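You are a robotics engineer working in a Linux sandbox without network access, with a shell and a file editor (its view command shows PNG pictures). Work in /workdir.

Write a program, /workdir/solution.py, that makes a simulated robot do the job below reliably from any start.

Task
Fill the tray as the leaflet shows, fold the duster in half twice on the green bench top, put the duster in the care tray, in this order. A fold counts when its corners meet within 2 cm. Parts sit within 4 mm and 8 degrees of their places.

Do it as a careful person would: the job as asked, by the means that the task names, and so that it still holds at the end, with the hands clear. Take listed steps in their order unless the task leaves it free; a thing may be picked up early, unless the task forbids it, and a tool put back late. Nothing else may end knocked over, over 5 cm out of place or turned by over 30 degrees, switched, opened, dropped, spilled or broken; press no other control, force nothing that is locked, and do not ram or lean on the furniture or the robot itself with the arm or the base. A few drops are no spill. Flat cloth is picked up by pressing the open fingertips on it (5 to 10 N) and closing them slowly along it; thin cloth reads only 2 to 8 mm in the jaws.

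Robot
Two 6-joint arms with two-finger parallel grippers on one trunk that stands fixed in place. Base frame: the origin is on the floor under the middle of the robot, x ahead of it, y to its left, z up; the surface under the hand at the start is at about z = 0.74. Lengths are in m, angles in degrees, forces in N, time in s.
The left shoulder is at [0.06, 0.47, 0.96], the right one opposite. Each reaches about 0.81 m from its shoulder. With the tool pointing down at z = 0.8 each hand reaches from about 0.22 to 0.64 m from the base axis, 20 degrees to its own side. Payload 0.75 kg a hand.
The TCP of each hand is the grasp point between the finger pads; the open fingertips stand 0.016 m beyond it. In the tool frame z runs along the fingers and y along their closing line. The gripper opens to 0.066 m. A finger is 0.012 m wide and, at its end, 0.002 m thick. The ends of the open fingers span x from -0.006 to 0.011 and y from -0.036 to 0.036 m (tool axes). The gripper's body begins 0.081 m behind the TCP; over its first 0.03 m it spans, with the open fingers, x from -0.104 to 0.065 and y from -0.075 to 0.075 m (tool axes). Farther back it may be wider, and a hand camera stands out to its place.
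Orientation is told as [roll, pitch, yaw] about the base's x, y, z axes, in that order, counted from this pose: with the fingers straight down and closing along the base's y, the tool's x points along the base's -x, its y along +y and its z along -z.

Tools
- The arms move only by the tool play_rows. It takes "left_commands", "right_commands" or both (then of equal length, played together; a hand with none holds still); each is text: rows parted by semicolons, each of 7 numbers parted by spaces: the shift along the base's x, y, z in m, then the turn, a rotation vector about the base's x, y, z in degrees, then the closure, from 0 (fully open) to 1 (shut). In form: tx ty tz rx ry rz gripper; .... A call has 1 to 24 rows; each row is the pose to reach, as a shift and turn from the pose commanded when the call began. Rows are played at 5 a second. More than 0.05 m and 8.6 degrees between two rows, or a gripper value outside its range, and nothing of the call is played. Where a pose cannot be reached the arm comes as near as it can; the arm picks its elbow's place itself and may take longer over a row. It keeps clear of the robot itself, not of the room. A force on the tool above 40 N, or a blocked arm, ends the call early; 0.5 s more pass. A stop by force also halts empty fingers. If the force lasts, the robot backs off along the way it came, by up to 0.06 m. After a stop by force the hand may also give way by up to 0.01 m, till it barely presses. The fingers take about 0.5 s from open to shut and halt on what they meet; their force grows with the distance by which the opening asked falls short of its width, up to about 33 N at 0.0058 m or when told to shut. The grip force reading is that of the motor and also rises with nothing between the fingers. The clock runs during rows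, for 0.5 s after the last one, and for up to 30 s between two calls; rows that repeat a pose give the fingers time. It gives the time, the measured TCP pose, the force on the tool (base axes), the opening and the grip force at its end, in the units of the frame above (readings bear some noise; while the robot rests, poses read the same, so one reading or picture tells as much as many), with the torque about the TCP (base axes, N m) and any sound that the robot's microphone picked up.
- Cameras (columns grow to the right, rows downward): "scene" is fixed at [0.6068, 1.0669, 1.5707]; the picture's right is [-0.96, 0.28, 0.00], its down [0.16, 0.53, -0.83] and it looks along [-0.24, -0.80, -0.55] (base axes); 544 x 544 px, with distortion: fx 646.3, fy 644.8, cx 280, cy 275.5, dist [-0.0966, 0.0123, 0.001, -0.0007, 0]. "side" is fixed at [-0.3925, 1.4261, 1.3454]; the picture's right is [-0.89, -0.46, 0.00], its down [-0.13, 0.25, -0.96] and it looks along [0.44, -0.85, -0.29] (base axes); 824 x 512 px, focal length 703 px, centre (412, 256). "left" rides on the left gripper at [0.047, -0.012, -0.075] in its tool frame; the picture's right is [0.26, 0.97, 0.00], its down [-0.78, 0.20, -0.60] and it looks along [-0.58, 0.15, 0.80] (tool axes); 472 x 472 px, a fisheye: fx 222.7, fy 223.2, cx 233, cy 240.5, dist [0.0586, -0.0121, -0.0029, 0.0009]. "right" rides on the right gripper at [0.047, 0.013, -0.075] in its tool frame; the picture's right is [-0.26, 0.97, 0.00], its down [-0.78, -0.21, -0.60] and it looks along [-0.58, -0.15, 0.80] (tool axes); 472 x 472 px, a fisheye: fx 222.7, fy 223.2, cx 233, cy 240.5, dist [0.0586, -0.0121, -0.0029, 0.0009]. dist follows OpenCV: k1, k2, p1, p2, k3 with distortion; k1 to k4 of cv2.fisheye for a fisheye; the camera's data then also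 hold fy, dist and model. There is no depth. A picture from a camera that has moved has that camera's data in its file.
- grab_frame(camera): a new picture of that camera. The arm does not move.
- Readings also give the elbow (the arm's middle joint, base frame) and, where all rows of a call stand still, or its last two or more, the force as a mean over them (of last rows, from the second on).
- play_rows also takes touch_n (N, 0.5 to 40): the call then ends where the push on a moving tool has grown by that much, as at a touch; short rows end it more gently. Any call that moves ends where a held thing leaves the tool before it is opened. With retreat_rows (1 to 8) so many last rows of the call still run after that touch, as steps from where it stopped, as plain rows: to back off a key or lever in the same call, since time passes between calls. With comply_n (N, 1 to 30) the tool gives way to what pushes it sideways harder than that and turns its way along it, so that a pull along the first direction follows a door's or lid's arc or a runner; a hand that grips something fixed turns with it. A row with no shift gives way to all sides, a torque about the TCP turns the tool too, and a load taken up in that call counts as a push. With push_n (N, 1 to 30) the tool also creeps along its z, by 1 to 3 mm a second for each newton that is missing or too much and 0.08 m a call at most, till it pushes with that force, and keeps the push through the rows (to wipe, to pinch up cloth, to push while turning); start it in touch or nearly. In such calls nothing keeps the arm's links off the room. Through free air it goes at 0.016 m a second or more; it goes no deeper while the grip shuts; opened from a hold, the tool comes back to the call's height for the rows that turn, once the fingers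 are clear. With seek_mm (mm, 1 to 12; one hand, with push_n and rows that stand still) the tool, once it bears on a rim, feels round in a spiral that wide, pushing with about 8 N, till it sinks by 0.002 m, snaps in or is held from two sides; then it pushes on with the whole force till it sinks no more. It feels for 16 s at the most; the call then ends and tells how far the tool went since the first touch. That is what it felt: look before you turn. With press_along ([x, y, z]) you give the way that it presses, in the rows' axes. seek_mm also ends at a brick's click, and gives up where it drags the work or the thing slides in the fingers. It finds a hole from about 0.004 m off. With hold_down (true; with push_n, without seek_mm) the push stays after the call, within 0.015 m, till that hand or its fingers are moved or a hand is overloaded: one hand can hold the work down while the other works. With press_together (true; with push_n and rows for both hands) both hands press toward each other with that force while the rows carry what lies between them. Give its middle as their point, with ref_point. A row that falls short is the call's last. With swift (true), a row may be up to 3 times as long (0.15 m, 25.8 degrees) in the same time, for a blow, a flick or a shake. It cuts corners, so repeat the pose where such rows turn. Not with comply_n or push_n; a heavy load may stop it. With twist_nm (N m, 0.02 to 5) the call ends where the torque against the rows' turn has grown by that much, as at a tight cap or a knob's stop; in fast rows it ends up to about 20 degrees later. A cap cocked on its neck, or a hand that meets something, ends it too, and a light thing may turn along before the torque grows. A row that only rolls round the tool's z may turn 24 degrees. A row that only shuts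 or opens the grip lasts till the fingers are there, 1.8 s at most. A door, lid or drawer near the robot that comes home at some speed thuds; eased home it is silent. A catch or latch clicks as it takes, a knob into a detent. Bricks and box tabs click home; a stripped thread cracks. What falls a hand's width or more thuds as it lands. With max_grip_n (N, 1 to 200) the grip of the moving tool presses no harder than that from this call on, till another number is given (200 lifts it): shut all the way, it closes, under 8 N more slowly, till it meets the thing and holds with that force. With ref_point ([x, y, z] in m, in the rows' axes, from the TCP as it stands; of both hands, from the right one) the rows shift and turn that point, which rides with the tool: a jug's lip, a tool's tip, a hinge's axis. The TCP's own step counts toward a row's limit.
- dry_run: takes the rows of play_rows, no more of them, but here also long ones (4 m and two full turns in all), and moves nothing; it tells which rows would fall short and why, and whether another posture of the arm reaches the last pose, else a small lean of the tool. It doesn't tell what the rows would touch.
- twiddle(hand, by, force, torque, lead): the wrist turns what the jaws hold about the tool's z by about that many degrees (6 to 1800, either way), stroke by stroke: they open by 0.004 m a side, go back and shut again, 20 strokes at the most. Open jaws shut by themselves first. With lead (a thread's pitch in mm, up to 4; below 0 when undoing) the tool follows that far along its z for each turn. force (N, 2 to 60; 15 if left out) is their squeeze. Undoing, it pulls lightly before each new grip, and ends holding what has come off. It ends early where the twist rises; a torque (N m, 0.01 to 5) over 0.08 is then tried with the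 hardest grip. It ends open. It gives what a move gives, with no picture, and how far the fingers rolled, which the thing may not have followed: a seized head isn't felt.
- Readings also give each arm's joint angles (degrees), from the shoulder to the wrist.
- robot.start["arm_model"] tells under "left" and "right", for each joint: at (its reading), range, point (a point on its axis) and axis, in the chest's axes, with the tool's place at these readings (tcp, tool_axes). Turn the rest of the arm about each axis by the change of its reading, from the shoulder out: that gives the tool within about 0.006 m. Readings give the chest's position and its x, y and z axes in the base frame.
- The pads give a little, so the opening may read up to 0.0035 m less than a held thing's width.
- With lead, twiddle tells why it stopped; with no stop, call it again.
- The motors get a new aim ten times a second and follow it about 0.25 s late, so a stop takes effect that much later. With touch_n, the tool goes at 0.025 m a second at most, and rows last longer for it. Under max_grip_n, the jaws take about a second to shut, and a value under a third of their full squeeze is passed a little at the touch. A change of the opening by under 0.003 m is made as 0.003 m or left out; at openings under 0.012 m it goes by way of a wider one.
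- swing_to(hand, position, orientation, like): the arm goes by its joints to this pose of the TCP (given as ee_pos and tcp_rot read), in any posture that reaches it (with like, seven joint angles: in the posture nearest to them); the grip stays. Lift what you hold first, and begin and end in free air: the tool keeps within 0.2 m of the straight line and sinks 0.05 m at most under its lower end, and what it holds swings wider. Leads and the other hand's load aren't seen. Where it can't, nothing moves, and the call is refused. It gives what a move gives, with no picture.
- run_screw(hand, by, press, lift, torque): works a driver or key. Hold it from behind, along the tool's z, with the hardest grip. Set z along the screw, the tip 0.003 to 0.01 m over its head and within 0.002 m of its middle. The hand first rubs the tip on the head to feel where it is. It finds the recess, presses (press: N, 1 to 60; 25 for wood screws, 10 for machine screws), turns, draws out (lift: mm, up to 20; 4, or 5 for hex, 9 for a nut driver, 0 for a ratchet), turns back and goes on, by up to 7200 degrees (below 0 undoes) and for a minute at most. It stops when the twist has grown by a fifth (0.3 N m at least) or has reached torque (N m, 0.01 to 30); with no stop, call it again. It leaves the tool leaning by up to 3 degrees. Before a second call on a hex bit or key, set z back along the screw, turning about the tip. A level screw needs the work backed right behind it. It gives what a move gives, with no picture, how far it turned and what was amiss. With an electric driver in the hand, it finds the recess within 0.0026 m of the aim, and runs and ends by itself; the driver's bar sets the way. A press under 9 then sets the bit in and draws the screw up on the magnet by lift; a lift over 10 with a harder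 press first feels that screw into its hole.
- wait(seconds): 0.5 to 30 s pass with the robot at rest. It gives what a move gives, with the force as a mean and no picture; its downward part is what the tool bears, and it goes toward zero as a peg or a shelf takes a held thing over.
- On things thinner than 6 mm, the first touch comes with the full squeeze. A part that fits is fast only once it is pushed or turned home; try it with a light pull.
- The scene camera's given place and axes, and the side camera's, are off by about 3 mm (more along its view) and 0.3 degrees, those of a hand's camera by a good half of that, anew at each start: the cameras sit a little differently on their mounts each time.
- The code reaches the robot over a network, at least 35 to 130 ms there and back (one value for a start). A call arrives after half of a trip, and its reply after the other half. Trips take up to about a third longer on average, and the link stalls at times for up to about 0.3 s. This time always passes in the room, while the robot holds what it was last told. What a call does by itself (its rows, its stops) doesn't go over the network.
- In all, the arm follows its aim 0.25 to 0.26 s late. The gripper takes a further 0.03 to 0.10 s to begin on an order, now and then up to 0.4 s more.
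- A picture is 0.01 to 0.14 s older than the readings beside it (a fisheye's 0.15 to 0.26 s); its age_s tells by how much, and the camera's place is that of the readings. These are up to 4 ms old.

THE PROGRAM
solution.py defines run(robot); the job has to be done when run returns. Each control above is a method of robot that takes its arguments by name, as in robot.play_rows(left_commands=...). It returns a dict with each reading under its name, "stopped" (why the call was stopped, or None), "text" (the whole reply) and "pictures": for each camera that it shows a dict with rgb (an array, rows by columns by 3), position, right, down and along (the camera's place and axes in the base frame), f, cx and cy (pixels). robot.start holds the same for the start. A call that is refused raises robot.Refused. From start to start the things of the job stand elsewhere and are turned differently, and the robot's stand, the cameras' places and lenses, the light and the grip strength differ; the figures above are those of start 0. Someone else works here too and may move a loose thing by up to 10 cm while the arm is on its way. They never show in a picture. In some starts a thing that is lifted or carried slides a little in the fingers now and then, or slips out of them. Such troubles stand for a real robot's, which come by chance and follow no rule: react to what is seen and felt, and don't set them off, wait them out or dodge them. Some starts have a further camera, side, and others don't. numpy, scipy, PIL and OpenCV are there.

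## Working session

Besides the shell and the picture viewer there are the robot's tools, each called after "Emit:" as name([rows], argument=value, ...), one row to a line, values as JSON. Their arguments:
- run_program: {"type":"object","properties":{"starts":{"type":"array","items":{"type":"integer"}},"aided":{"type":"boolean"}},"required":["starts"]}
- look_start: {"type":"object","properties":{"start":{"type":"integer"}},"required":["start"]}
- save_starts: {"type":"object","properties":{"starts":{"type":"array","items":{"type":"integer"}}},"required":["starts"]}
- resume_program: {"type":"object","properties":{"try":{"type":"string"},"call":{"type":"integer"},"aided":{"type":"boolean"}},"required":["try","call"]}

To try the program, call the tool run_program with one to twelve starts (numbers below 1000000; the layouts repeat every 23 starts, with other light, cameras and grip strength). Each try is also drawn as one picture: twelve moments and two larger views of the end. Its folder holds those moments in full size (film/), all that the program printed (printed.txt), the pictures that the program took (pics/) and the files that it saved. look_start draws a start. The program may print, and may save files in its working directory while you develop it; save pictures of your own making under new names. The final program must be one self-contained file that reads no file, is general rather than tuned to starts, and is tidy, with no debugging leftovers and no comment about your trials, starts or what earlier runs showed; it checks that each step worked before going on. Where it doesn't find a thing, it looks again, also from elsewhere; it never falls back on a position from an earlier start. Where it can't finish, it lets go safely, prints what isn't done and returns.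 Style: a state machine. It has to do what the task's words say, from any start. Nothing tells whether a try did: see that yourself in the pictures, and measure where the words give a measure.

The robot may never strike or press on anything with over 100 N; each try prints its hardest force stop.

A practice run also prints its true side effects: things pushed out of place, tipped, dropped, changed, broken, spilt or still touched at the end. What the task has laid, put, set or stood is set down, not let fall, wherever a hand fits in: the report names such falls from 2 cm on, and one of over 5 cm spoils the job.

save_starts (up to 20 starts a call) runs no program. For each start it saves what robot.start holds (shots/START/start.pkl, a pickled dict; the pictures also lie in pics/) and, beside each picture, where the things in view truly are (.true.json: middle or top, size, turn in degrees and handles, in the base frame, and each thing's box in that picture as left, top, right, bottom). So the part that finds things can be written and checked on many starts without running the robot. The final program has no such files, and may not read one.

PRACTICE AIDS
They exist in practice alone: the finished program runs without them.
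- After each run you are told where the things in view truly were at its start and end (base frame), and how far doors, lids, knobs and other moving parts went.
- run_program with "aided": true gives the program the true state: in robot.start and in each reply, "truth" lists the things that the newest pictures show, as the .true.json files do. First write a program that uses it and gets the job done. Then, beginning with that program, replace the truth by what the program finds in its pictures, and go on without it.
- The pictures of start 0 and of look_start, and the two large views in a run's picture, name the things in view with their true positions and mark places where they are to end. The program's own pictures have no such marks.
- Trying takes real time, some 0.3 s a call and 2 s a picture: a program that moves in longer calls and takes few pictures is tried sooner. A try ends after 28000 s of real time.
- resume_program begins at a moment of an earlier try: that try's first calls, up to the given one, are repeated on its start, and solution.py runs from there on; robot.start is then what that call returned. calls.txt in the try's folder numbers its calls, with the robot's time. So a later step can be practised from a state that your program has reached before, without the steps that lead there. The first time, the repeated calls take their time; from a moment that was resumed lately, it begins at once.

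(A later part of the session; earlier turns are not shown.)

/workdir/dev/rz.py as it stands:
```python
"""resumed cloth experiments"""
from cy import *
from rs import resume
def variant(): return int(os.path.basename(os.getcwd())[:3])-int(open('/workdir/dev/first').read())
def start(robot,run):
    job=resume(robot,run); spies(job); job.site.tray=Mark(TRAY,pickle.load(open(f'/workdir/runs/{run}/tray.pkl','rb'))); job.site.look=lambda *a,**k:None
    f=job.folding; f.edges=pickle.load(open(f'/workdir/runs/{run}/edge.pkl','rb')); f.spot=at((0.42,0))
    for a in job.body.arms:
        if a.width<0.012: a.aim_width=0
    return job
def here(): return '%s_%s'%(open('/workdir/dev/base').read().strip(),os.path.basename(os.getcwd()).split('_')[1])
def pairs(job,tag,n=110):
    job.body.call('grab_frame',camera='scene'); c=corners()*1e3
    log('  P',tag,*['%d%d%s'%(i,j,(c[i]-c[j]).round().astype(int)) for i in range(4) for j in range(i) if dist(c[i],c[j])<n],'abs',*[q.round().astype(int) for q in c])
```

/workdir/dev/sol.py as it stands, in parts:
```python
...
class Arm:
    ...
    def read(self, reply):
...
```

```bash
cd /workdir/dev; cat > sm.py <<'E'
"""sm.py run: one compact line a start"""
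import sys,glob,re
for d in sorted(glob.glob('/workdir/runs/%s_*'%sys.argv[1]),key=lambda d:int(d.split('start')[1])):
    out=[]; prev=None; cloth=False
    for l in open(d+'/log.txt'):
        w=l.split()
        if len(w)<3: continue
        if w[2]=='SPREAD' and not cloth: cloth=True; out=['t'+w[1]]
        if w[2]=='look': out.append('[%s %s s%s f%s%s]'%(w[0],w[4][1:] if w[4][0]=='0' else w[4],w[6],w[8],(' '+l.split('GAPS')[1].strip()) if prev in('REVIEW',) else ''))
        elif w[2]=='SETBACK': out.append('!'+' '.join(w[3:9]))
        elif w[2]=='CRASH': out.append('CRASH')
        elif w[2]=='gape': out.append('g'+w[3])
        elif w[2]=='pinch' and prev in('FOLD','PEEL'): out.append('w'+'/'.join(w[i+1] for i in range(len(w)) if w[i] in('left','right')))
        elif w[2]=='choose_pair': out.append(w[5][0]+('' if w[4]=='320' else '='))
        elif w[2]=='confirm': out.append(' '.join(w[3:]))
        elif w[2]=='END': out.append('END t'+w[1])
        elif w[2].isupper() and len(w)==3:
            prev=w[2]
            if w[2] not in('SPREAD','REVIEW','SURVEY','HANG'): out.append(w[2]+('@'+w[1] if w[2] in('FOLD','PEEL') else ''))
    if cloth: print(d.split('_')[1],' '.join(out))
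E
python sm.py 084
```

```text
start24 t422 [271 .20 s30 f226] DRAG [296 .41 s20 f143] f [326 .74 s14 f153] b= [358 .88 s35 f47] f= [387 .99 s13 f11] SMOOTH [397 1.03 s4 f9] FOLD@661 w2.1/2.1 [431 .52 s6 f10 10:4 32:2] SLIDE [446 .50 s6 f11 10:4 32:2] FOLD@771 w3.2/2.8 [477 .28 s13 f20 10:2 20:26 21:26 30:21 31:21 32:5] g35.0 PEEL@825 w2.3 [502 .27 s25 f166] DRAG [520 .39 s20 f150] f= [546 .54 s17 f172] b END t1045
start25 t449 [319 .22 s18 f190] DRAG [344 .33 s24 f185] f [371 .48 s23 f172] b= [397 .97 s5 f16] SMOOTH [407 1.03 s3 f8] SMOOTH [417 1.05 s4 f11] FOLD@629 w2.5/2.1 [443 .51 s4 f11 10:5 32:4] SLIDE [458 .51 s4 f10 10:5 32:5] FOLD@702 w2.7/2.5 [486 .26 s11 f15 10:28 20:22 21:9 30:20 31:10 32:3] g33.4 PEEL@761 w1.3 [505 .42 s23 f146] b= [536 .65 s16 f128] f= [563 .91 s10 f42] b= [593 .99 s11 f10] SMOOTH [603 1.01 s7 f6] FOLD@968 w2.1/2.3 END t1016
start26 t404 [280 .21 s25 f212] DRAG [307 .32 s16 f169] DRAG !the fingers missed the duster RECOVER [327 .34 s14 f170] f [357 .52 s17 f187] b [387 .83 s17 f51] f= [414 .78 s14 f52] b= [443 .97 s12 f28] SMOOTH [454 .95 s9 f33] f= [482 .89 s5 f34] DRAG [508 .40 s40 f124] f [536 .48 s13 f134] b !left hand out of reach, approached RECOVER [567 .73 s25 f93] b= [595 .74 s23 f68] f= END t1032
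start27 t610 [405 .20 s19 f201] DRAG [431 .42 s40 f180] b [461 .59 s21 f164] f [491 .91 s13 f65] b= [524 1.04 s3 f14] SMOOTH [535 1.05 s3 f12] SMOOTH [546 1.05 s2 f13] SMOOTH [553 1.05 s3 f13] f= [582 1.04 s3 f12] SMOOTH [592 1.05 s3 f12] FOLD@948 w1.8/1.9 [620 .53 s4 f13 10:2 32:7] SLIDE END t1033
start28 t397 [265 .22 s16 f209] DRAG [291 .31 s14 f184] f [317 .60 s31 f125] b [344 .94 s24 f35] f= [370 1.01 s9 f14] FOLD@607 w2.0/2.6 [398 .52 s8 f10 10:6 32:2] SLIDE [415 .51 s5 f14 10:5 32:2] FOLD@683 w2.6/2.2 [446 .29 s13 f29 10:26 20:32 21:13 30:31 31:14 32:2] g38.7 PEEL@743 w1.5 [473 .49 s32 f135] b [503 .77 s44 f138] f= [534 .84 s11 f53] b= [567 1.01 s23 f14] f= END t1012
start29 t708 [463 .22 s21 f198] DRAG [489 .30 s26 f168] f [522 .37 s16 f210] b [554 .89 s33 f17] f= [584 .81 s4 f90] b= [618 1.03 s8 f17] FOLD@998 w2.1/2.4 END t1051
start30 t395 [270 .22 s20 f202] DRAG [291 .23 s25 f219] DRAG !the fingers missed the duster RECOVER [305 .23 s15 f193] DRAG [331 .30 s13 f178] DRAG [356 .31 s24 f162] DRAG [382 .47 s33 f100] f [408 .72 s19 f90] b= [437 .85 s8 f97] f= [462 .96 s9 f26] SMOOTH [473 .96 s15 f13] SMOOTH [482 1.00 s15 f11] b= [514 1.04 s5 f14] FOLD@842 w1.9/1.9 [538 .53 s4 f14 21:5 30:8] SLIDE [555 .53 s6 f16 21:7 30:8] FOLD@910 w2.2/2.8 [582 .28 s15 f31 10:40 20:41 21:5 30:21 31:19 32:21] g26.8 PEEL@953 w1.2 [608 .44 s26 f172] f END t1064
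start32 t408 [272 .27 s25 f193] f [294 .47 s15 f220] b= [320 .49 s24 f286] DRAG [341 .33 s22 f163] f [372 .83 s18 f73] b= [403 1.02 s19 f13] SMOOTH [414 1.03 s16 f9] SMOOTH [424 .97 s15 f12] f= [449 1.00 s8 f10] SMOOTH [459 1.01 s9 f8] SMOOTH [469 1.03 s8 f10] f= [496 1.03 s11 f10] SMOOTH [507 1.02 s9 f8] SMOOTH [517 1.02 s11 f10] b= [552 1.00 s9 f11] SMOOTH [562 1.01 s14 f10] SMOOTH [573 1.02 s8 f7] SMOOTH [583 1.02 s8 f9] f= [609 1.04 s7 f11] SMOOTH END t1013
start34 t436 [300 .20 s19 f217] DRAG [324 .39 s18 f158] b [359 .40 s30 f164] f !right hand out of reach, approached RECOVER [369 .40 s31 f159] f !right hand out of reach, approached RECOVER [376 .40 s31 f157] f !right hand out of reach, approached RECOVER [386 .40 s30 f158] f !right hand out of reach, approached RECOVER [396 .40 s31 f159] f !right hand out of reach, approached RECOVER [406 .40 s31 f156] DRAG [428 .32 s24 f187] f [456 .47 s19 f131] DRAG [477 .31 s9 f174] b= [511 .33 s11 f158] f [539 .66 s24 f149] b= [574 .88 s13 f68] f= [604 1.03 s4 f12] SMOOTH [614 1.05 s4 f12] FOLD@991 w2.2/2.2 END t1040
start35 t589 [439 .21 s22 f210] DRAG [467 .33 s15 f231] f [501 .69 s17 f159] b= [532 .96 s8 f14] SMOOTH [543 .97 s8 f11] f= [570 1.03 s3 f11] FOLD@833 w2.2/1.9 [594 .51 s5 f13 21:6 30:5] SLIDE [608 .51 s10 f11 21:7 30:5] FOLD@895 w1.5/2.2 [637 .29 s21 f37 10:39 20:37 21:9 30:5 31:43 32:41] g54.8 PEEL@943 !the fingers missed the duster RECOVER [650 .29 s21 f142] DRAG !the fingers missed the duster RECOVER [663 .28 s22 f140] DRAG END t1043
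```

```bash
cd /workdir/dev; cat t43.py; for s in 24 25 28 30 35; do echo "== $s"; awk '/SLIDE/{f=1} f&&/ FOLD/{g=1} g{print} g&&/PEEL/{exit}' ../runs/084_start$s/log.txt | grep -v "stop\|come_down" | cut -c1-230; done
```

```text
"""top views of flat states with true corners: t43.py run:call ..."""
from t42 import *
import os
from base import mont,wr
def top(pics,mid,half=0.2,S=500):
    g=np.stack(np.meshgrid(np.linspace(half,-half,S)+mid[1],np.linspace(half,-half,S)+mid[0]),-1)[...,::-1]; g=np.dstack([g,np.full((S,S),0.742)])
    sums=0; W=1e-9
    for p in pics:
        px=p.pixels(g); w=sample(p.open,px)*(0.3/np.linalg.norm(g-p.pos,axis=2))**16; sums=sums+w[...,None]*sample(p.rgb,px); W=W+w
    im=np.uint8(sums/W[...,None]); f=lambda q:(int((half-(q[1]-mid[1]))/2/half*S),int((half-(q[0]-mid[0]))/2/half*S)); return im,f
if __name__=='__main__':
  ims=[]
  for a in sys.argv[1:]:
    run,n=a.split(':'); r,s=run.split('s'); st,L=calls(f'{r}_start{s}'); arms={h:Arm(h,st) for h in('left','right')}
    for h,(e,c) in pickle.load(open(f'/workdir/runs/{r}_start{s}/cal.pkl','rb')).items(): arms[h].errors,arms[h].camera_shift=e,c
    pics=[]
    for i,(name,k,rep) in enumerate(L[:int(n)+1]):
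        if 'left_ee_pos' in rep:
            for x in arms.values(): x.read(rep)
        if i+1>=int(n): pics.append(Picture(rep['pictures'][k['camera']],arms[k['camera']])); c=np.array([t for t in rep['truth'] if t['name']=='duster'][0]['own_corners'])
    H=float(os.environ.get("H",0.2)); im,f=top(pics,c.mean(0) if H>0.15 else Outline(pics).middle,H); im=np.uint8(np.clip((im.astype(float)-100)*1.7,0,255))
    for j,q in enumerate(c): cv2.circle(im,f(q),3,(255,0,0),1); cv2.putText(im,str(j),f(q),0,0.5,(0,0,255),1)
    cv2.putText(im,a,(3,14),0,0.5,(255,0,255),2); ims.append(im)
  wr(mont([cv2.resize(i,(375,375),interpolation=cv2.INTER_AREA) for i in ims],4))
== 24
446 771 FOLD
449 774    press [457.  65.]-86/22 [466. -51.]-266/36
462 804    stroke 3.7 6.2
465 807   TRUE pinched ('(328 56 741) (330 56 742) (557 82 742) (562 78 741)', 0.4, 0.778)
465 807    pinch left 3.2 [452.  66. 754.] right 2.8 [464. -53. 755.] GAPS 10:2 32:6
469 812   TRUE hanging ('(366 50 771) (364 45 773) (371 60 792) (370 59 788)', 0.07, 0.932)
469 812    stretch span 119 of 119 pull 5.8 widths 3.2 2.8 GAPS 10:6 20:24 21:25 30:20 31:21 32:4
472 819   TRUE placed ('(325 54 741) (326 52 742) (346 68 741) (342 66 743)', 0.25, 0.77)
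472 819    tips [461.  62. 749.] [461. -61. 751.] GAPS 10:2 20:25 21:26 30:21 31:21 32:5
474 822 REVIEW
477 825   TRUE look ('(325 54 741) (326 52 742) (346 69 741) (342 66 743)', 0.27, 0.757)
477 825    look area 0.28 stray 13 fit 20 sides [146. 143. 149. 144.] diag [209. 203.] front 283 quad [341. -94. 491. -77. 480.  72. 327.  69.] GAPS 10:2 20:26 21:26 30:21 31:21 32:5
477 825    gape 35.0
477 825 PEEL
== 25
458 702 FOLD
461 704    press [404.  63.]-84/22 [416. -54.]-264/36
472 741    stroke 7.0 6.3
475 744   TRUE pinched ('(516 77 741) (504 84 741) (277 60 742) (279 58 741)', 0.39, 0.788)
475 744    pinch left 2.7 [399.  61. 760.] right 2.5 [413. -53. 756.] GAPS 10:14 32:3
478 748   TRUE hanging ('(332 42 776) (326 65 794) (304 66 792) (328 62 786)', 0.09, 0.936)
478 748    stretch span 113 of 115 pull 6.4 widths 2.7 2.5 GAPS 10:30 20:40 21:22 30:23 31:9 32:25
481 755   TRUE placed ('(277 52 741) (296 73 741) (288 72 742) (288 69 741)', 0.24, 0.775)
481 755    tips [410.  57. 751.] [410. -55. 753.] GAPS 10:28 20:23 21:8 30:20 31:9 32:3
483 758 REVIEW
486 761   TRUE look ('(278 52 741) (297 73 741) (288 72 742) (288 69 741)', 0.25, 0.77)
486 761    look area 0.26 stray 11 fit 15 sides [139. 136. 144. 131.] diag [197. 192.] front 234 quad [289. -67. 438. -83. 442.  68. 283.  73.] GAPS 10:28 20:22 21:9 30:20 31:10 32:3
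486 761    gape 33.4
486 761 PEEL
== 28
415 683 FOLD
418 685    press [402.  65.]-84/22 [416. -56.]-264/36
428 712    stroke 7.3 7.7
432 723    stroke 2.9 2.2
434 724   TRUE pinched ('(274 45 741) (282 52 741) (514 79 743) (508 82 741)', 0.4, 0.773)
434 724    pinch left 2.6 [400.  63. 744.] right 2.2 [415. -56. 744.] GAPS 10:11 32:7
438 729   TRUE hanging ('(309 64 771) (305 80 796) (322 58 799) (316 64 798)', 0.08, 0.935)
438 729    stretch span 120 of 121 pull 4.8 widths 2.6 2.2 GAPS 10:30 20:31 21:28 30:28 31:20 32:9
441 736   TRUE placed ('(280 75 741) (304 88 741) (312 79 742) (311 77 742)', 0.26, 0.775)
441 736    tips [409.  61. 752.] [409. -62. 751.] GAPS 10:27 20:32 21:12 30:31 31:13 32:2
443 740 REVIEW
446 743   TRUE look ('(280 75 741) (303 88 741) (312 79 742) (311 77 742)', 0.28, 0.76)
446 743    look area 0.29 stray 13 fit 29 sides [146. 134. 164. 126.] diag [204. 200.] front 231 quad [270. -68. 424. -84. 452.  62. 281.  88.] GAPS 10:26 20:32 21:13 30:31 31:14 32:2
446 743    gape 38.7
446 743 PEEL
== 30
555 910 FOLD
558 912    press [404.  96.]-84/22 [417. -26.]-264/36
568 933    stroke 2.2 8.7
571 936   TRUE pinched ('(283 82 741) (506 126 741) (509 119 742) (281 83 748)', 0.39, 0.786)
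571 936    pinch left 2.2 [399.  94. 761.] right 2.8 [412. -26. 756.] GAPS 21:8 30:7
574 940   TRUE hanging ('(321 68 781) (321 110 790) (328 108 793) (304 83 792)', 0.09, 0.933)
574 940    stretch span 120 of 121 pull 8.7 widths 2.2 2.8 GAPS 10:43 20:42 21:8 30:25 31:32 32:35
577 947   TRUE placed ('(278 77 743) (295 114 745) (299 114 741) (291 95 745)', 0.25, 0.772)
577 947    tips [407.  89. 750.] [405. -30. 750.] GAPS 10:41 20:43 21:6 30:22 31:19 32:21
579 951 REVIEW
582 953   TRUE look ('(278 77 743) (295 113 745) (298 113 741) (291 94 745)', 0.27, 0.766)
582 953    look area 0.28 stray 15 fit 31 sides [129. 134. 142. 164.] diag [204. 198.] front 230 quad [279. -57. 421. -56. 443.  90. 278. 118.] GAPS 10:40 20:41 21:5 30:21 31:19 32:21
582 953    gape 26.8
582 953 PEEL
== 35
608 895 FOLD
611 897    press [400.  67.]-86/22 [409. -56.]-266/36
623 924    stroke 1.9 6.7
626 927   TRUE pinched ('(275 40 744) (509 64 747) (511 72 743) (276 46 741)', 0.39, 0.786)
626 927    pinch left 1.5 [394.  66. 758.] right 2.2 [404. -55. 761.] GAPS 21:9 30:7
629 930   TRUE hanging ('(297 26 779) (336 54 795) (327 58 786) (309 20 769)', 0.09, 0.936)
629 930    stretch span 120 of 122 pull 7.9 widths 1.5 2.2 GAPS 10:51 20:44 21:13 30:17 31:51 32:45
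632 937   TRUE placed ('(275 29 744) (298 60 741) (289 63 741) (271 26 741)', 0.25, 0.776)
632 937    tips [403.  60. 751.] [403. -59. 752.] GAPS 10:39 20:37 21:9 30:6 31:43 32:41
634 941 REVIEW
637 943   TRUE look ('(274 29 744) (297 60 741) (288 63 741) (271 26 741)', 0.28, 0.761)
637 943    look area 0.29 stray 21 fit 37 sides [137. 140. 138. 173.] diag [210. 206.] front 227 quad [ 294. -107.  436.  -72.  422.   72.  259.   71.] GAPS 10:39 20:37 21:9 30:5 31:43 32:41
637 943    gape 54.8
637 943 PEEL
```

```bash
cd /workdir/dev; H=0.13 python t43.py 084_start24:476 084_start25:485 084_start28:445 084_start30:581 084_start35:636
```

```text
Traceback (most recent call last):
  File "/workdir/dev/t43.py", line 14, in <module>
    run,n=a.split(':'); r,s=run.split('s'); st,L=calls(f'{r}_start{s}'); arms={h:Arm(h,st) for h in('left','right')}
                                                 ~~~~~^^^^^^^^^^^^^^^^^
  File "/workdir/dev/harness.py", line 17, in calls
    f=open(glob.glob(f'/workdir/runs/{run}/calls.pkl')[0],'rb'); st=pickle.load(f); L=[]
           ~~~~~~~~~~~~~~~~~~~~~~~~~~~~~~~~~~~~~~~~~~~^^^
IndexError: list index out of range
```

View /workdir/dev/a.png

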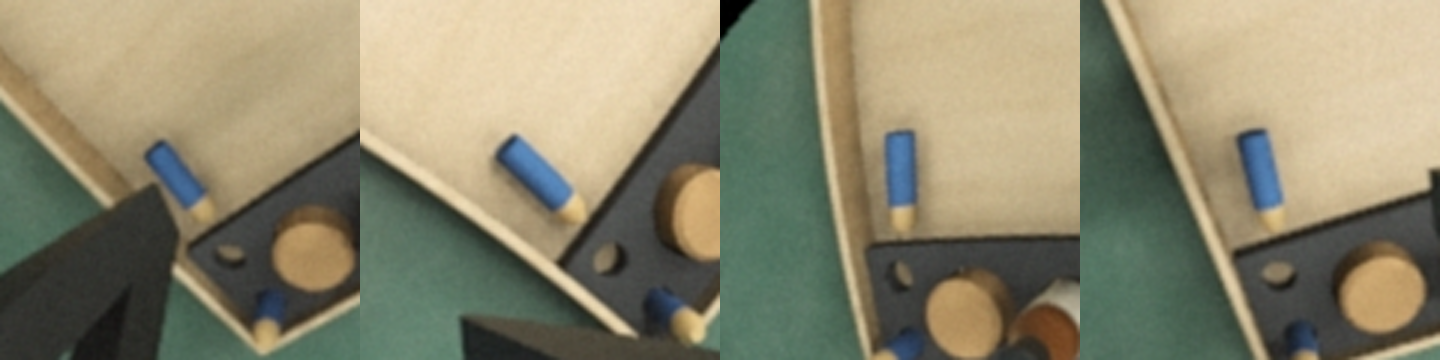

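```bash
cd /workdir/dev; H=0.13 python t43.py 084s24:476 084s25:485 084s28:445 084s30:581 084s35:636 084s25:457 084s28:414 084s35:607
```

```text
(no output)
```

View /workdir/dev/a.png

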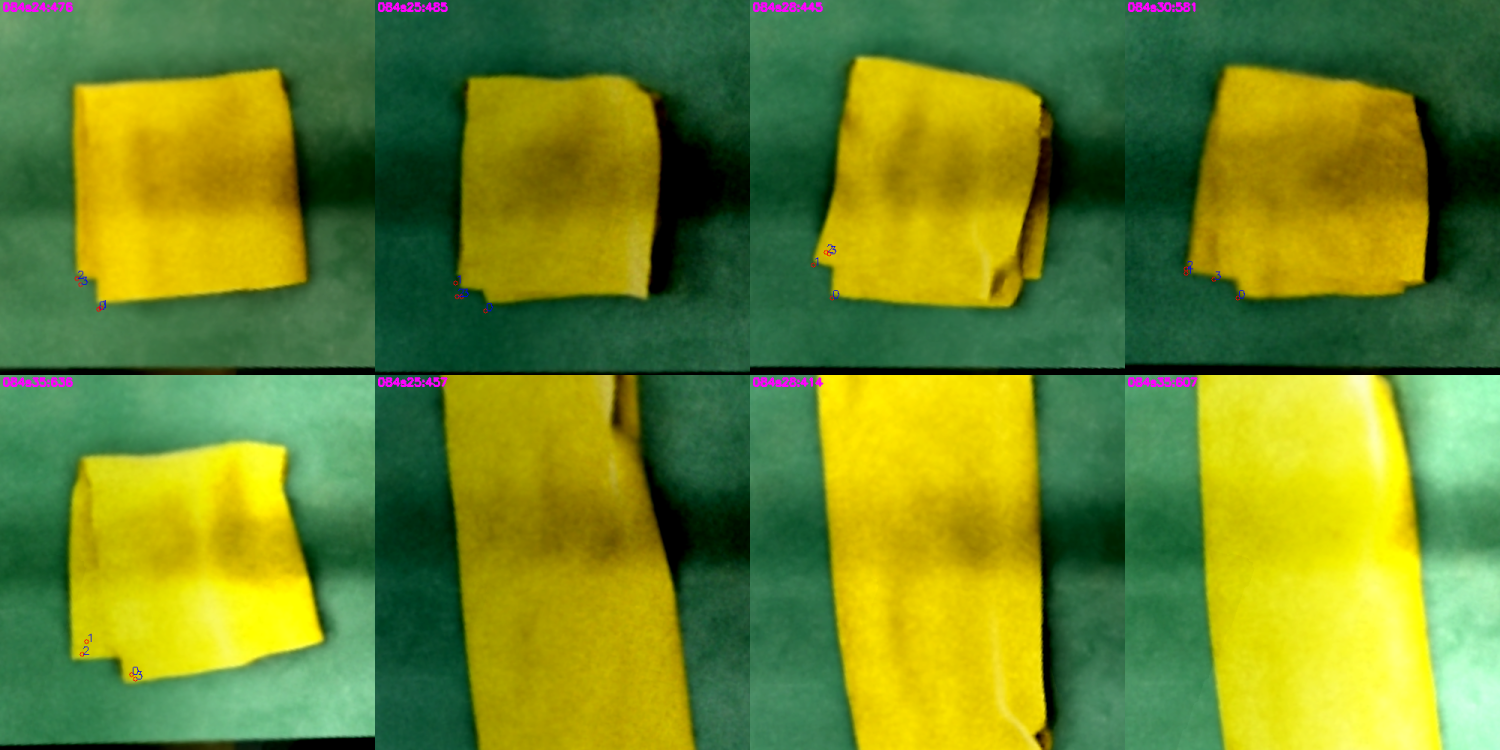

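```bash
cd /workdir/dev; for f in $(ls e[0-9]*.py | sort -V); do echo "$f: $(head -1 $f | cut -c1-170)"; done; ls *.md *.txt ../*.md 2>/dev/null; cat e35.py; ls ../runs | sed 's/_start.*//' | uniq -c | awk '{printf "%s:%s ",$2,$1}'; df -h /workdir | tail -1
```

```text
e1.py: from rs import *
e2.py: from rs import *
e3.py: from rs import *
e4.py: from rs import *
e5.py: from rs import *
e6.py: from rs import *
e7.py: from e6 import *
e8.py: from e6 import *
e9.py: from e6 import *
e10.py: from rs import *
e11.py: from e10 import *
e12.py: from rs import *
e13.py: from e12 import *
e14.py: from e12 import *
e15.py: from rs import *
e16.py: from rs import *
e17.py: from e16 import *
e18.py: from e17 import *
e19.py: from e18 import square,G
e20.py: from cy import *
e21.py: from cy import *
e22.py: from e21 import *
e23.py: from e22 import *
e24.py: from cy import *
e25.py: from e24 import *
e26.py: from e24 import *
e27.py: from e24 import *
e28.py: from cy import *
e29.py: from rz import *
e30.py: from rz import *
e31.py: from e29 import *
e32.py: from e29 import rel
e33.py: from cy import *
e34.py: from cy import *
e35.py: from rz import *
e36.py: """the whole job with a log; on odd starts parts are dropped on purpose"""
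from rz import *
def squeeze(job,corner,step,inset,more,gain,push=8):
    f=job.folding; b=job.body; h=f.hands; L=b.left
    inward=unit(np.cross(step,UP)); inward*=np.sign(inward@(f.outline.middle-corner))
    spot=corner+step/2+inset*inward; op=dist(step,0)+more
    hand=over(spot,L.azimuth(spot)+wrap(heading(step)-90-L.azimuth(spot),180),10)
    h.press({L:hand},op,push); log('tips',fingertips(L)*1e3,'aim',spot*1e3,'w',L.width*1e3); pairs(job,'pressed'); b.picture(L)
    h.stroke([L],max(0,op-gain*dist(step,0)),push); log('w',L.width*1e3); pairs(job,'closed'); b.picture(L)
    h.lift([L],0.05); pairs(job,'lifted')
def run(robot):
    job=start(robot,here()); f=job.folding; f.folds=2; v=variant(); f.spot=at((f.front+0.13,0))
    o=f.look(); corner,step,br=o.stack(0); log('stack',corner*1e3,step*1e3,br*1e3); pairs(job,'before')
    job.body.park(job.body.right)
    squeeze(job,corner,step,*[None,(0.008,0.002,0.8),(0.014,0.018,1.25)][v])
    f.look(); f.stow(); pairs(job,'stowed'); f.confirm()
003:1 004:3 005:2 006:4 007:3 008:1 009:3 010:3 011:4 012:12 013:1 014:8 015:1 016:1 017:1 018:1 019:1 020:1 021:1 022:1 023:1 024:1 025:1 026:1 027:1 028:1 029:1 030:1 031:1 032:1 033:1 034:1 035:1 036:1 037:1 038:1 039:1 040:1 041:1 042:1 043:1 044:1 045:1 046:1 047:1 048:1 049:12 050:1 051:1 052:1 053:1 054:1 055:1 056:1 057:1 058:1 059:1 060:1 061:1 062:1 063:1 064:1 065:1 066:1 067:12 068:12 069:1 070:1 071:1 072:1 073:1 074:1 075:1 076:1 077:1 078:1 079:12 080:12 081:1 082:1 083:1 084:12 /dev/vda        252G   17G   65G  21% /
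```

```bash
cd /workdir/dev; for r in 076 077 078 079 080; do echo "#### $r"; python - <<E
import glob,re
for d in sorted(glob.glob('/workdir/runs/${r}_*')):
    try: L=open(d+'/log.txt').read().split('\n')
    except: continue
    out=[]; var=''; n=0; st=''
    for l in L:
        w=l.split()
        if len(w)<3: continue
        if w[2]=='variant': var=w[-1]
        if w[2]=='stroke': st+=' '+'/'.join(w[3:])
        if w[2]=='FOLD': st=''; n=1
        if w[2]=='look' and n and 'GAPS' in l:
            g=l.split('GAPS')[1].split(); n=0
            if len(g)==6: print(d.split('_')[1],var,st,'|',max(int(x.split(':')[1]) for x in g),' '.join(g))
E
done
```

```text
#### 076
#### 077
#### 078
#### 079
start1   2.3/2.3 | 29 10:26 20:15 21:16 30:8 31:29 32:21
start12   5.9/2.4 2.7/2.7 | 18 10:5 20:10 21:9 30:12 31:16 32:18
start16   7.4/2.4 2.6/7.0 7.0/6.7 | 28 10:14 20:16 21:18 30:28 31:23 32:19
start18   2.5/2.9 | 29 10:11 20:29 21:20 30:5 31:7 32:26
start21   6.4/2.5 6.0/2.5 2.8/2.3 | 20 10:20 20:5 21:20 30:5 31:16 32:6
start6   2.5/2.5 | 15 10:2 20:11 21:12 30:5 31:4 32:15
start7   2.5/3.6 | 5 10:3 20:5 21:3 30:2 31:3 32:3
#### 080
start1 18)  3.1/6.2 3.1/2.9 | 18 10:18 20:12 21:15 30:10 31:17 32:6
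start1 10)  2.9/2.6 | 20 10:18 20:20 21:11 30:17 31:1 32:12
start12 18)  3.0/6.5 6.2/6.2 3.0/2.7 | 9 10:6 20:4 21:2 30:6 31:9 32:8
start18 10)  2.9/2.7 | 18 10:8 20:14 21:17 30:12 31:7 32:18
start2 18)  10.3/6.2 9.5/2.7 9.7/3.0 | 26 10:3 20:23 21:24 30:4 31:4 32:26
start22 18)  11.0/6.5 10.7/6.5 10.5/7.0 | 43 10:37 20:43 21:6 30:5 31:33 32:39
start22 18)  8.8/2.5 2.7/2.5 | 14 10:8 20:9 21:7 30:5 31:12 32:14
start5 18)  2.4/7.7 2.4/6.6 2.4/5.9 | 26 10:9 20:24 21:23 30:4 31:8 32:26
start5 18)  6.6/2.4 3.2/2.4 | 13 10:13 20:12 21:7 30:6 31:10 32:12
start6 18)  7.3/2.5 9.5/8.5 3.2/2.5 | 22 10:21 20:21 21:3 30:22 31:5 32:3
```

```bash
cd /workdir/dev; for f in e16 e17 e18 e19 e21 e22 e23 e25 e26 e27 e29 e30 e31 e32; do echo "=== $f"; cut -c1-200 $f.py | head -24; done | head -230
```

```text
=== e16
from rs import *
from e12 import edge_middle, variant
def side_look(x,arm,p):
    h=x.f.view(arm,at(p),0.13,arm.azimuth(p)); x.b.go({arm:[raised(arm.pose,0.07),(h,FULL_OPEN)]},rest=2); x.b.picture(arm)
def wipe(x,H,pitch,full,E,y,hang=0.128):
    b,L,R=x.b,x.L,x.R; span=dist(x.tip(L),x.tip(R)); log('span',span*1e3,L.width,R.width)
    def both(C): return {a:[pose(at((E+X_,y+s*span/2),z),turn([0,l,0]))@over([0,0,0],-90*s,pitch) for X_,z,l in C] for a,s in ((L,1),(R,-1))}
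    H.lift(b.arms,0.125); span=H.stretch(full)
    log(b.move(both([(0.1,hang+0.03,10),(-0.03,hang+0.03,20)]),step=0.025,rest=3)); span=H.stretch(full); x.tr('out'); log(L.force,R.force,span*1e3,x.tip(L)*1e3,x.tip(R)*1e3)
    log(b.move(both([(-0.03,hang-0.05,20),(0.03,hang-0.055,20),(0.09,0.05,20),(0.15,0.02,20),(0.2,0.006,20),(0.21,0.0,20)]),step=0.018,rest=2)); c=x.tr('laid'); log(gaps(c),x.tip(L)*1e3,x.tip(R)*1e3)
    H.release(b.arms,0.045,np.array([0.4,0,0])); c=x.tr('fold'); log('GAPS',gaps(c))
def fold(x,H,o,pitch,w,inset):
    b,L,R=x.b,x.L,x.R; q,st=o.quad(); log('quad',q[:,:2].ravel()*1e3,st*1e3)
    k=np.argmin(np.abs(wrap(np.array([heading(q[(i+1)%4]-q[i]) for i in range(4)]))))
    hands={}
    for arm,i in ((R,k),(L,k+2)):
        m,n=edge_middle(o,q[i%4],q[(i+1)%4]); hands[arm]=over(m+n*inset,heading(n),pitch); log(arm.side,m*1e3,n)
    H.press(hands,w); H.stroke(hands,0,H.PUSH)
    c=x.tr('pinched'); log('closed',x.tip(L)*1e3,x.tip(R)*1e3,[np.linalg.norm((c-x.tip(a))[:,:2],axis=1)*1e3 for a in b.arms]); H.lift(hands,0.03)
def run(robot):
    x=X(robot,'014_start12'); b,f,L,R=x.b,x.f,x.L,x.R; H=Handling(b)
    c=x.tr('start'); m=c.mean(0); far=np.argsort(-c[:,0])[:2]; far=far[np.argsort(-c[far,1])]
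    for arm,i in zip(b.arms,far):
        b.park(b.other(arm)); p=at(c[i])+[0,0.008,0]; side_look(x,arm,p); inw=heading(m-c[i])
=== e17
from e16 import *
def wipe(x,H,pitch,full,E,y,hang=0.128,end=35):
    b,L,R=x.b,x.L,x.R; span=dist(x.tip(L),x.tip(R)); log('span',span*1e3,L.width,R.width)
    def both(C): return {a:[pose(at((E+X_,y+s*span/2),z),turn([0,l,0]))@over([0,0,0],-90*s,pitch) for X_,z,l in C] for a,s in ((L,1),(R,-1))}
    H.lift(b.arms,0.125); span=H.stretch(full)
    log(b.move(both([(0.1,hang+0.03,0),(-0.03,hang+0.03,10)]),step=0.025,rest=3)); span=H.stretch(full); x.tr('out'); log(L.force,R.force,span*1e3,x.tip(L)*1e3,x.tip(R)*1e3)
    log(b.move(both([(-0.03,hang-0.05,15),(0.03,hang-0.055,25),(0.09,0.05,end),(0.15,0.02,end),(0.18,0.008,end),(0.19,0.003,end)]),step=0.018,rest=2)); c=x.tr('laid'); log(gaps(c),x.tip(L)*1e3,x.tip(R
    b.grip({a:0.022 for a in b.arms},rest=2)
    b.shift({a:[np.array(v) for v in ([0.01,0,0.008],[0.022,0,0.016],[0.034,0,0.028],[0.04,0,0.05],[0.04,0,0.08])] for a in b.arms}); c=x.tr('fold'); log('GAPS',gaps(c))
def run(robot):
    x=X(robot,'014_start12'); b,f,L,R=x.b,x.f,x.L,x.R; H=Handling(b)
    o=f.look(at((0.38,0))); q,st=o.quad(); log(q*1e3); b.park(R)
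    e=max((q[(i+1)%4]-q[i] for i in range(4)),key=lambda v:dist(v,0))
    H.slide(L,o.middle,at((0.42,0.0)),-90-wrap(heading(e)-90,180)); c=x.tr('turned'); log('GAPS',gaps(c))
    o=f.look(at((0.42,0))); fold(x,H,o,30,0.066,0.012); wipe(x,H,30,0.115,0.228,0)
    b.park(L); x.peek(R,(0.37,0),0.25)
=== e18
from e17 import *
def square(x,p):
    x.b.park(x.L); x.b.go({x.R:[raised(x.R.pose,0.1),(x.f.view(x.R,at(p),0.3,20),FULL_OPEN)]},rest=2); o=Outline([x.b.picture(x.R)]); q,st=o.quad(); log('quad',q[:,:2].ravel()*1e3,st*1e3,len(o.unseen)
def G(x,t): c=x.tr(t); log('GAPS',t,gaps(c))
def run(robot):
    x=X(robot,'014_start12'); b,f,L,R=x.b,x.f,x.L,x.R; H=Handling(b); v=variant()
    o,q=square(x,(0.37,0))
    pick=lambda d:q[np.argmax(q@along(d))]
    M,C,O,B=pick(-45),pick(45),pick(135),pick(-135)
    if v==0:
        b.park(R); u=unit(C-O); n=unit(M-C)
        for ins in (0.018,0.07):
            H.press({L:over(C-u*0.018+n*ins,heading(n),20)},0.012); G(x,'pressed'); H.stroke([L],0.066,10,{L:-u*0.027}); H.lift([L],0.04); G(x,'ironed')
        H.press({L:over(O+u*0.045+n*0.018,heading(n),20)},0.012); H.stroke([L],0.066,10); H.lift([L],0.04); G(x,'ironed corner')
        square(x,(0.37,0))
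    if v==1:
        d=unit(M-O); h=over(M-d*0.028,heading(d)+90,15); H.pinch({R:h},0.05); G(x,'pinched'); log(R.width); b.picture(R)
        P=[(0.41,-0.09,0.06,45),(0.35,-0.17,0.075,35),(0.35,-0.23,0.075,35),(0.385,-0.3,0.06,35)]
        b.go({R:[over(at(p[:2],p[2]),p[3],15) for p in P]},step=0.018,rest=1); G(x,'over')
        b.go({R:[over(at(p[:2],p[2]),p[3],15) for p in [(0.42,-0.37,0.04,35),(0.445,-0.42,0.02,35),(0.455,-0.435,0.008,35)]]},step=0.018,rest=1); G(x,'in')
        H.release([R],0.03); G(x,'stowed'); square(x,(0.39,-0.37))
    if v==2:
        H.slide(R,o.middle,at((0.39,-0.08)),-90-heading(C-O)); G(x,'turned'); o,q=square(x,(0.39,-0.08)); pick=lambda d:q[np.argmax(q@along(d))]
        m,n=edge_middle(o,pick(-135),pick(-45)); H.pinch({R:over(m+n*0.016,heading(n)-90,15)},0.05); G(x,'pinched'); log(R.width); b.picture(R)
=== e19
from e18 import square,G
from e17 import *
def run(robot):
    x=X(robot,'014_start12'); b,f,L,R=x.b,x.f,x.L,x.R; H=Handling(b); v=variant()
    p=(0.37,0) if v<2 else (0.39,-0.37)
    o,q=square(x,p)
    pick=lambda d:q[np.argmax(q@along(d))]
    M,C,O,B=pick(-45),pick(45),pick(135),pick(-135); d=unit(O-M)
    if v==0:
        H.press({R:over(O-d*0.024,heading(d)-90,10)},0.066); G(x,'pressed'); b.picture(R)
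        for w in (0.05,0.04,0.03):
            H.stroke([R],w,10); G(x,'w%.3f'%w); b.picture(R)
        H.lift([R],0.04); G(x,'lifted'); b.picture(R)
        H.press({R:over(x.tip(R)*[1,1,0]+[0,0,BENCH_Z],heading(d)-90,10)},0.045); H.stroke([R],0,10); G(x,'shut'); b.picture(R); H.release([R],0.03); G(x,'released'); square(x,p)
    if v==1:
        H.press({R:over(O-d*0.035,heading(d),0)},0.066); G(x,'pressed'); H.stroke([R],0,10); G(x,'shut'); b.picture(R); H.lift([R],0.05); G(x,'lifted'); b.picture(R)
        b.shift({R:[-UP*0.02,-UP*0.035]}); H.release([R],0.03); G(x,'released'); square(x,p)
    if v==2:
        K=at((0.428-0.146,-0.375+0.11)); H.press({R:over(O-d*0.06+UP*0.006,heading(d)-90,0)},0.03,7); G(x,'pressed')
        t0=x.tip(R); go=(K-O)*[1,1,0]; log(go*1e3)
        for extra in (0,0.012,0.024):
            for _ in range(2):
                m=(t0+go+d*extra-x.tip(R))*[1,1,0]; b.move({R:[shifted(R.pose,m)]},step=0.008,push_n=6,press_along=DOWN)
            G(x,'in %.3f'%extra); log((x.tip(R)-t0)*1e3,R.force); b.picture(R)
=== e21
from cy import *
from rs import resume
def T(job,tag): job.body.call('grab_frame',camera='scene'); dus(tag); log('      ',*[fingertips(a)*1e3 for a in job.body.arms],gaps(corners()))
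def second(job,w=0.04,rim=0.009,inset=(0.014,0.014),pin=False):
    f=job.folding; b=job.body; H=f.hands; L,R=arms=b.arms; F=f.front; lean=30
    cl,cr=f.outline.side(180); u=along(heading(cr-cl)+90); v=np.cross(UP,u); yaw=heading(u)
    guess={L:cl,R:cr}
    b.go({a:[over(guess[a]+0.05*u+UP*0.09,yaw-90*s,lean)] for a,s in f.both()},rest=2)
    c={a:Outline([b.picture(a)]).corner(guess[a],u,-s*v) for a,s in f.both()}; log('corners',c[L]*1e3,c[R]*1e3)
    hands={a:over(c[a]+(rim+w/2)*u-s*v*i,yaw-90*s,lean) for (a,s),i in zip(f.both(),inset)}
    H.pinch(hands,w); span=dist(fingertips(L),fingertips(R)); y=f.place[1]
    def paths(course): return {a:[pose(at((F+x,y+s*span/2),z),turn([0,t,0]))@over(np.zeros(3),-90*s,lean) for x,z,t in course] for a,s in f.both()}
    H.carry(paths([(0.08,0.12,0),(0.08,0.28,0)]),step=0.03); span=H.stretch(span+0.006)
    H.carry(paths([(-0.03,0.28,0),(-0.03,0.19,0),(0.04,0.185,0),(0.12,0.15,0),(0.2,0.1,0),(0.215,0.09,0)]),step=0.025); T(job,'drawn')
    H.carry(paths([(0.16,0.105,0),(0.115,0.085,0)]),step=0.015); T(job,'back')
    u,v=along(0),along(90)
    c={a:Outline([b.picture(a)]).corner(at((F+0.05,y+s*(span/2+0.014))),u,-s*v) for a,s in f.both()}; log('lower',*[q if q is None else q*1e3 for q in c.values()])
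    goal={L:c[L]+(rim+0.002)*u-v*inset[0]}; goal[R]=c[R]+(rim+0.002)*u; goal[R][1]=goal[L][1]-span
    H.carry({a:[over(goal[a]+[dx,0,z],-90*s,lean) for dx,z in((0.025,0.05),(0.006,0.022))] for a,s in f.both()},step=0.012)
    for z in (0.012,0.005):
        b.shift({a:[(goal[a]+UP*z-fingertips(a))*k for k in(0.5,1,1)] for a in arms})
    log('goal',goal[L]*1e3,goal[R]*1e3); T(job,'placed'); [b.picture(a) for a in arms]
    if pin:
        H.level(arms,4); H.stroke(arms,w+0.005,4,{a:u*w/2 for a in arms}); H.lift(arms,0.06)
=== e22
from e21 import *
import os
def variant(): return int(os.path.basename(os.getcwd())[:3])-int(open('/workdir/dev/first').read())
def slack_pinch(job,hands,w,give=0.005):
    H=job.folding.hands; b=job.body; L,R=b.arms
    H.press(hands,w); H.stroke(hands,0,10); span=dist(fingertips(L),fingertips(R)); e=unit(fingertips(R)-fingertips(L))*give
    b.shift({L:[UP*0.012+e,UP*0.03+e,UP*0.05+e],R:[UP*0.012-e,UP*0.03-e,UP*0.05-e]}); T(job,'pinched %.1f %.1f span %.0f'%(L.width*1e3,R.width*1e3,span*1e3)); return span-give*1.5
def drape(job,w,inset):
    f=job.folding; b=job.body; H=f.hands; L,R=arms=b.arms; lean=30; f.INSET=(0.014,inset)
    span=slack_pinch(job,f.aim(),w); H.carry({a:[shifted(a.pose,UP*0.1)] for a in arms}); T(job,'up')
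    def paths(course): return {a:[pose(at((f.front+x,f.place[1]+s*span/2),z),turn([0,t,0]))@over(np.zeros(3),-90*s,lean) for x,z,t in course] for a,s in f.both()}
    H.carry(paths([(0.1,0.16,0),(-0.03,0.16,10)]),step=0.025); T(job,'gap'); log(R.force-L.force)
    H.carry(paths([(-0.03,0.075,15),(0.03,0.07,25),(0.09,0.05,35),(0.15,0.02,35),(0.18,0.008,35),(0.19,0.003,35)]),step=0.018); T(job,'laid'); log(R.force-L.force)
    H.release(arms,0.022,np.array([1.3,0,0])); f.folds,f.crease,f.spot=2,0.0,at((f.front+0.14,f.place[1])); f.review()
def second(job,w=0.04,rim=0.009,inset=(0.016,0.014),pin=False):
    f=job.folding; b=job.body; H=f.hands; L,R=arms=b.arms; F=f.front; lean=30
    cl,cr=f.outline.side(180); u=along(heading(cr-cl)+90); v=np.cross(UP,u); yaw=heading(u)
    guess={L:cl,R:cr}
    b.go({a:[over(guess[a]+0.05*u+UP*0.09,yaw-90*s,lean)] for a,s in f.both()},rest=2)
    c={a:Outline([b.picture(a)]).corner(guess[a],u,-s*v) for a,s in f.both()}; log('corners',c[L]*1e3,c[R]*1e3)
    span=slack_pinch(job,{a:over(c[a]+(rim+w/2)*u-s*v*i,yaw-90*s,lean) for (a,s),i in zip(f.both(),inset)},w); y=f.place[1]
    def paths(course): return {a:[pose(at((F+x,y+s*span/2),z),turn([0,t,0]))@over(np.zeros(3),-90*s,lean) for x,z,t in course] for a,s in f.both()}
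    H.carry(paths([(0.08,0.12,0),(0.08,0.28,0)]),step=0.03); T(job,'up'); log(R.force-L.force)
    H.carry(paths([(-0.03,0.28,0),(-0.03,0.19,0),(0.04,0.185,0),(0.12,0.15,0),(0.22,0.1,0),(0.255,0.09,0)]),step=0.025); T(job,'drawn')
=== e23
from e22 import *
def drape(job,w,inset,leans,give=0.004,push=10):
    f=job.folding; b=job.body; H=f.hands; L,R=arms=b.arms; f.INSET=(0.014,0.0); lean=dict(zip(arms,leans)); hands=f.aim()
    for a,i in zip(arms,inset):
        yaw=heading(hands[a][:3,1])-90; hands[a]=over(apply(hands[a],FINGERTIPS[:3,3])+i*along(yaw),yaw,lean[a])
    H.press(hands,w,push); b.picture(L); H.stroke(hands,0,push); span=dist(fingertips(L),fingertips(R)); e=unit(fingertips(R)-fingertips(L))*give
    b.shift({L:[UP*0.012+e,UP*0.03+e,UP*0.05+e],R:[UP*0.012-e,UP*0.03-e,UP*0.05-e]}); T(job,'pinched %.1f %.1f span %.0f'%(L.width*1e3,R.width*1e3,span*1e3)); b.picture(L)
    H.carry({a:[shifted(a.pose,UP*0.1)] for a in arms})
    def paths(course): return {a:[pose(at((f.front+x,f.place[1]+s*span/2),z),turn([0,t,0]))@over(np.zeros(3),-90*s,lean[a]) for x,z,t in course] for a,s in f.both()}
    H.carry(paths([(0.1,0.16,0),(-0.03,0.16,10)]),step=0.025); T(job,'gap'); log(R.force-L.force); b.picture(L)
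    H.carry(paths([(-0.03,0.075,15),(0.03,0.07,25),(0.09,0.05,30),(0.15,0.02,30),(0.18,0.008,30),(0.19,0.003,30)]),step=0.018); T(job,'laid')
    H.release(arms,0.022,np.array([1.3,0,0])); f.folds,f.crease,f.spot=2,0.0,at((f.front+0.14,f.place[1])); f.review()
def run(robot):
    job=start(robot,'049_start2'); f=job.folding; f.folds=1; f.look(); v=variant()
    [lambda:drape(job,0.066,(0.03,0.016),(22,36)),lambda:drape(job,0.066,(0.03,0.016),(22,36),push=20),lambda:drape(job,0.05,(0.03,0.016),(22,36),push=14)][v]()
=== e25
from e24 import *
def T(job,tag,idx,F):
    job.body.call('grab_frame',camera='scene'); c=corners(); L=job.body.left; t=fingertips(L)
    log('   ',tag,'w %.1f'%(L.width*1e3),*['%d:%s'%(i,((c[i]-t)@F*1e3).round()) for i in idx],'gap %.0f'%(dist(*c[list(idx)])*1e3))
def trial(job,end,closing,w,outer,rim,lean=0,push=10):
    """closing: 0 along the strip, 90 across, 45 diagonal; outer: how far the outer finger is inside the cloth; rim: sideways inset"""
    f=job.folding; b=job.body; H=f.hands; L=b.left; f.look()
    a,bb=f.outline.side(90); c=bb if end==0 else a; u=unit((a-bb) if end==0 else (bb-a)); v=np.cross(UP,unit(bb-a)); idx=(0,3) if end==0 else (1,2); F=np.array([u,v,UP]).T
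    b.park(b.right); b.go({L:[over(c+0.04*u+UP*0.09,-90,15)]},rest=2); c=Outline([b.picture(L)]).corner(c,u,v)
    d={0:u,90:v,45:unit(u+v)}[closing]; spot=c+d*(outer+w/2)+{0:v*rim,90:u*rim,45:0}[closing]
    h=f.level(L,spot,heading(d)) if not lean else over(spot,heading(v),lean); log('TRIAL',end,closing,w,outer,rim,'yaw %.0f lean %.0f'%(heading(h[:3,1])-90,180-tilt(h)))
    H.press({L:h},w,push); T(job,'pressed',idx,F); H.stroke([L],0,push); T(job,'shut   ',idx,F); b.picture(L)
    H.lift([L],0.08); T(job,'lifted ',idx,F); b.picture(L)
    b.shift({L:[UP*(BENCH_Z+0.004-fingertips(L)[2])*s for s in(.25,.5,.75,1,1)]}); T(job,'down   ',idx,F)
    H.level([L],4); H.stroke([L],w+0.005,4,{L:d*w/2}); T(job,'ironed ',idx,F); b.picture(L); H.lift([L],0.06)
def run(robot):
    job=start(robot,'049_start2',0.234); f=job.folding; f.folds=1
    for t in [[(0,90,0.045,-0.005,0.014),(1,90,0.045,-0.005,0.014)],[(0,0,0.045,-0.005,0.016),(1,0,0.045,-0.005,0.016)],[(0,0,0.066,0.005,0.016),(1,45,0.05,0.0,0)]][variant()]: trial(job,*t)
=== e26
from e24 import *
def true(job): job.body.call('grab_frame',camera='scene'); return corners()
def trial(job,spot,u,v,push,per,lean,w=0.066):
    f=job.folding; b=job.body; H=f.hands; L=b.left
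    h=over(spot,heading(v),lean); H.press({L:h},w,push); c0=true(job); t0=fingertips(L)
    for _ in range(3):
        n=int(L.width/per)+1
        if not b.play({L:[(L.reading,L.width*(1-s)) for s in np.r_[np.arange(1,n+1)/n,1,1]]},push_n=push,press_along=DOWN): break
    c1=true(job); d=(c1-c0)@u*1e3; w1=L.width; dr=(fingertips(L)-t0)*1e3
    b.picture(L); H.lift([L],0.03); d2=(true(job)-c0)@u*1e3
    log('TRIAL push %d per %.0f lean %d: near %.0f/%.0f far %.0f/%.0f w %.1f; lifted near %.0f/%.0f far %.0f/%.0f w %.1f drift %s'%(push,per*1e3,lean,d[0],d[3],d[1],d[2],w1*1e3,d2[0],d2[3],d2[1],d2[2]
    b.shift({L:[UP*(BENCH_Z+0.004-fingertips(L)[2])*s for s in(.5,1,1)]}); H.level([L],8); H.stroke([L],w,8); H.lift([L],0.06)
def run(robot):
    job=start(robot,'049_start2',0.234); f=job.folding; f.folds=1; f.look(); job.body.park(job.body.right)
    a,bb=f.outline.side(90); u=unit(a-bb); v=np.cross(UP,-u); m=(a+bb)/2+0.022*v
    job.body.go({job.body.left:[over(m+UP*0.1,heading(v),10)]})
    for k,t in zip((0,-0.075,0.075),[[(20,0.008,0),(10,0.07,0),(5,0.008,0)],[(10,0.008,0),(28,0.008,0),(10,0.003,0)],[(20,0.07,0),(10,0.008,30),(20,0.008,30)]][variant()]): trial(job,m+k*u,u,v,*t[:2],
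=== e27
from e24 import *
def T(job,tag):
    job.body.call('grab_frame',camera='scene'); c=corners(); t=fingertips(job.body.left)
    log('  T',tag,(t*1e3).round(),*['%s'%((q-t)*1e3).round() for q in c],gaps(c))
def refold(job,opening=0.05,rim=0.006,inset=0.02,pin=True,shoot=0.022,push=12,leans=(20,38),still=1):
    self=job.folding; body, hands, arms = self.body, self.hands, self.body.arms; L,R=arms
    insets={L:inset,R:0.012}
    def beside(corners, ahead, height, out=0.0):
        across = unit(corners[L] - corners[R])
        return {arm: over(corners[arm] + ahead * np.cross(across, UP) + (out- side * insets[arm]) * across + UP * height, heading(-side * across), lean) for (arm, side), lean in zip(self.both(), leans
    corners = dict(zip(arms, self.outline.side(180)))
    body.go({arm: [hand] for arm, hand in beside(corners, 0.05, 0.09).items()}, rest=2)
    corners = self.near_corners(corners); across = corners[L] - corners[R]; u=np.cross(unit(across),UP)
    H=beside(corners, rim + opening / 2, 0); hands.press(H,opening,push); T(job,'pressed')
    hands.stroke(H,0,push,{arm: 0.005 * side * unit(across)-still*u*opening/2 for arm, side in self.both()}); hands.lift(H,0.03); T(job,'pinched %.1f'%(L.width*1e3))
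    span = dist(fingertips(L), fingertips(R))
    hands.carry(self.abreast(span, leans, [(0.08, 0.12, 0), (0.08, 0.28, 0)]), step=0.03)
    span = hands.stretch(dist(across, 0) - sum(insets.values())); T(job,'hanging')
    course = [(-0.03, 0.28), (-0.03, 0.18), (0.04, 0.175), (0.12, 0.145), (0.22, 0.1), (0.255, 0.09), (0.19, 0.1), (0.13, 0.08)]
    hands.carry(self.abreast(span, leans, [(x, height, 0) for x, height in course]), step=0.02, rest=2)
    corners = {arm: at((self.front + 0.05, self.place[1] + side * (span / 2 + insets[arm]))) for arm, side in self.both()}
    def aims():
        spare = (dist(*corners.values()) - span - sum(insets.values())) * unit(corners[L] - corners[R])
        return {L: corners[L] - 0.1 * spare, R: corners[R] + 0.9 * spare}
=== e29
from rz import *
def rel(job,tag):
    L,R=job.body.arms; job.body.call('grab_frame',camera='scene'); c=corners(); l,r=fingertips(L),fingertips(R); u=unit(l-r); v=np.cross(u,[1,0,0])
    log(tag,'span %.0f pull %.1f %.1f w %.1f %.1f'%(dist(l,r)*1e3,-L.force@u,R.force@u,L.width*1e3,R.width*1e3),*[((q-(l+r)/2)@np.array([[1,0,0],u,v]).T*1e3).round().astype(int) for q in c])
def run(robot):
    job=start(robot,here()); f=job.folding; b=job.body; L,R=b.arms
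    rel(job,'start')
    for k in range(12):
        b.shift({L:[[0,0.002,0]]*2,R:[[0,-0.002,0]]*2}); rel(job,'step')
```

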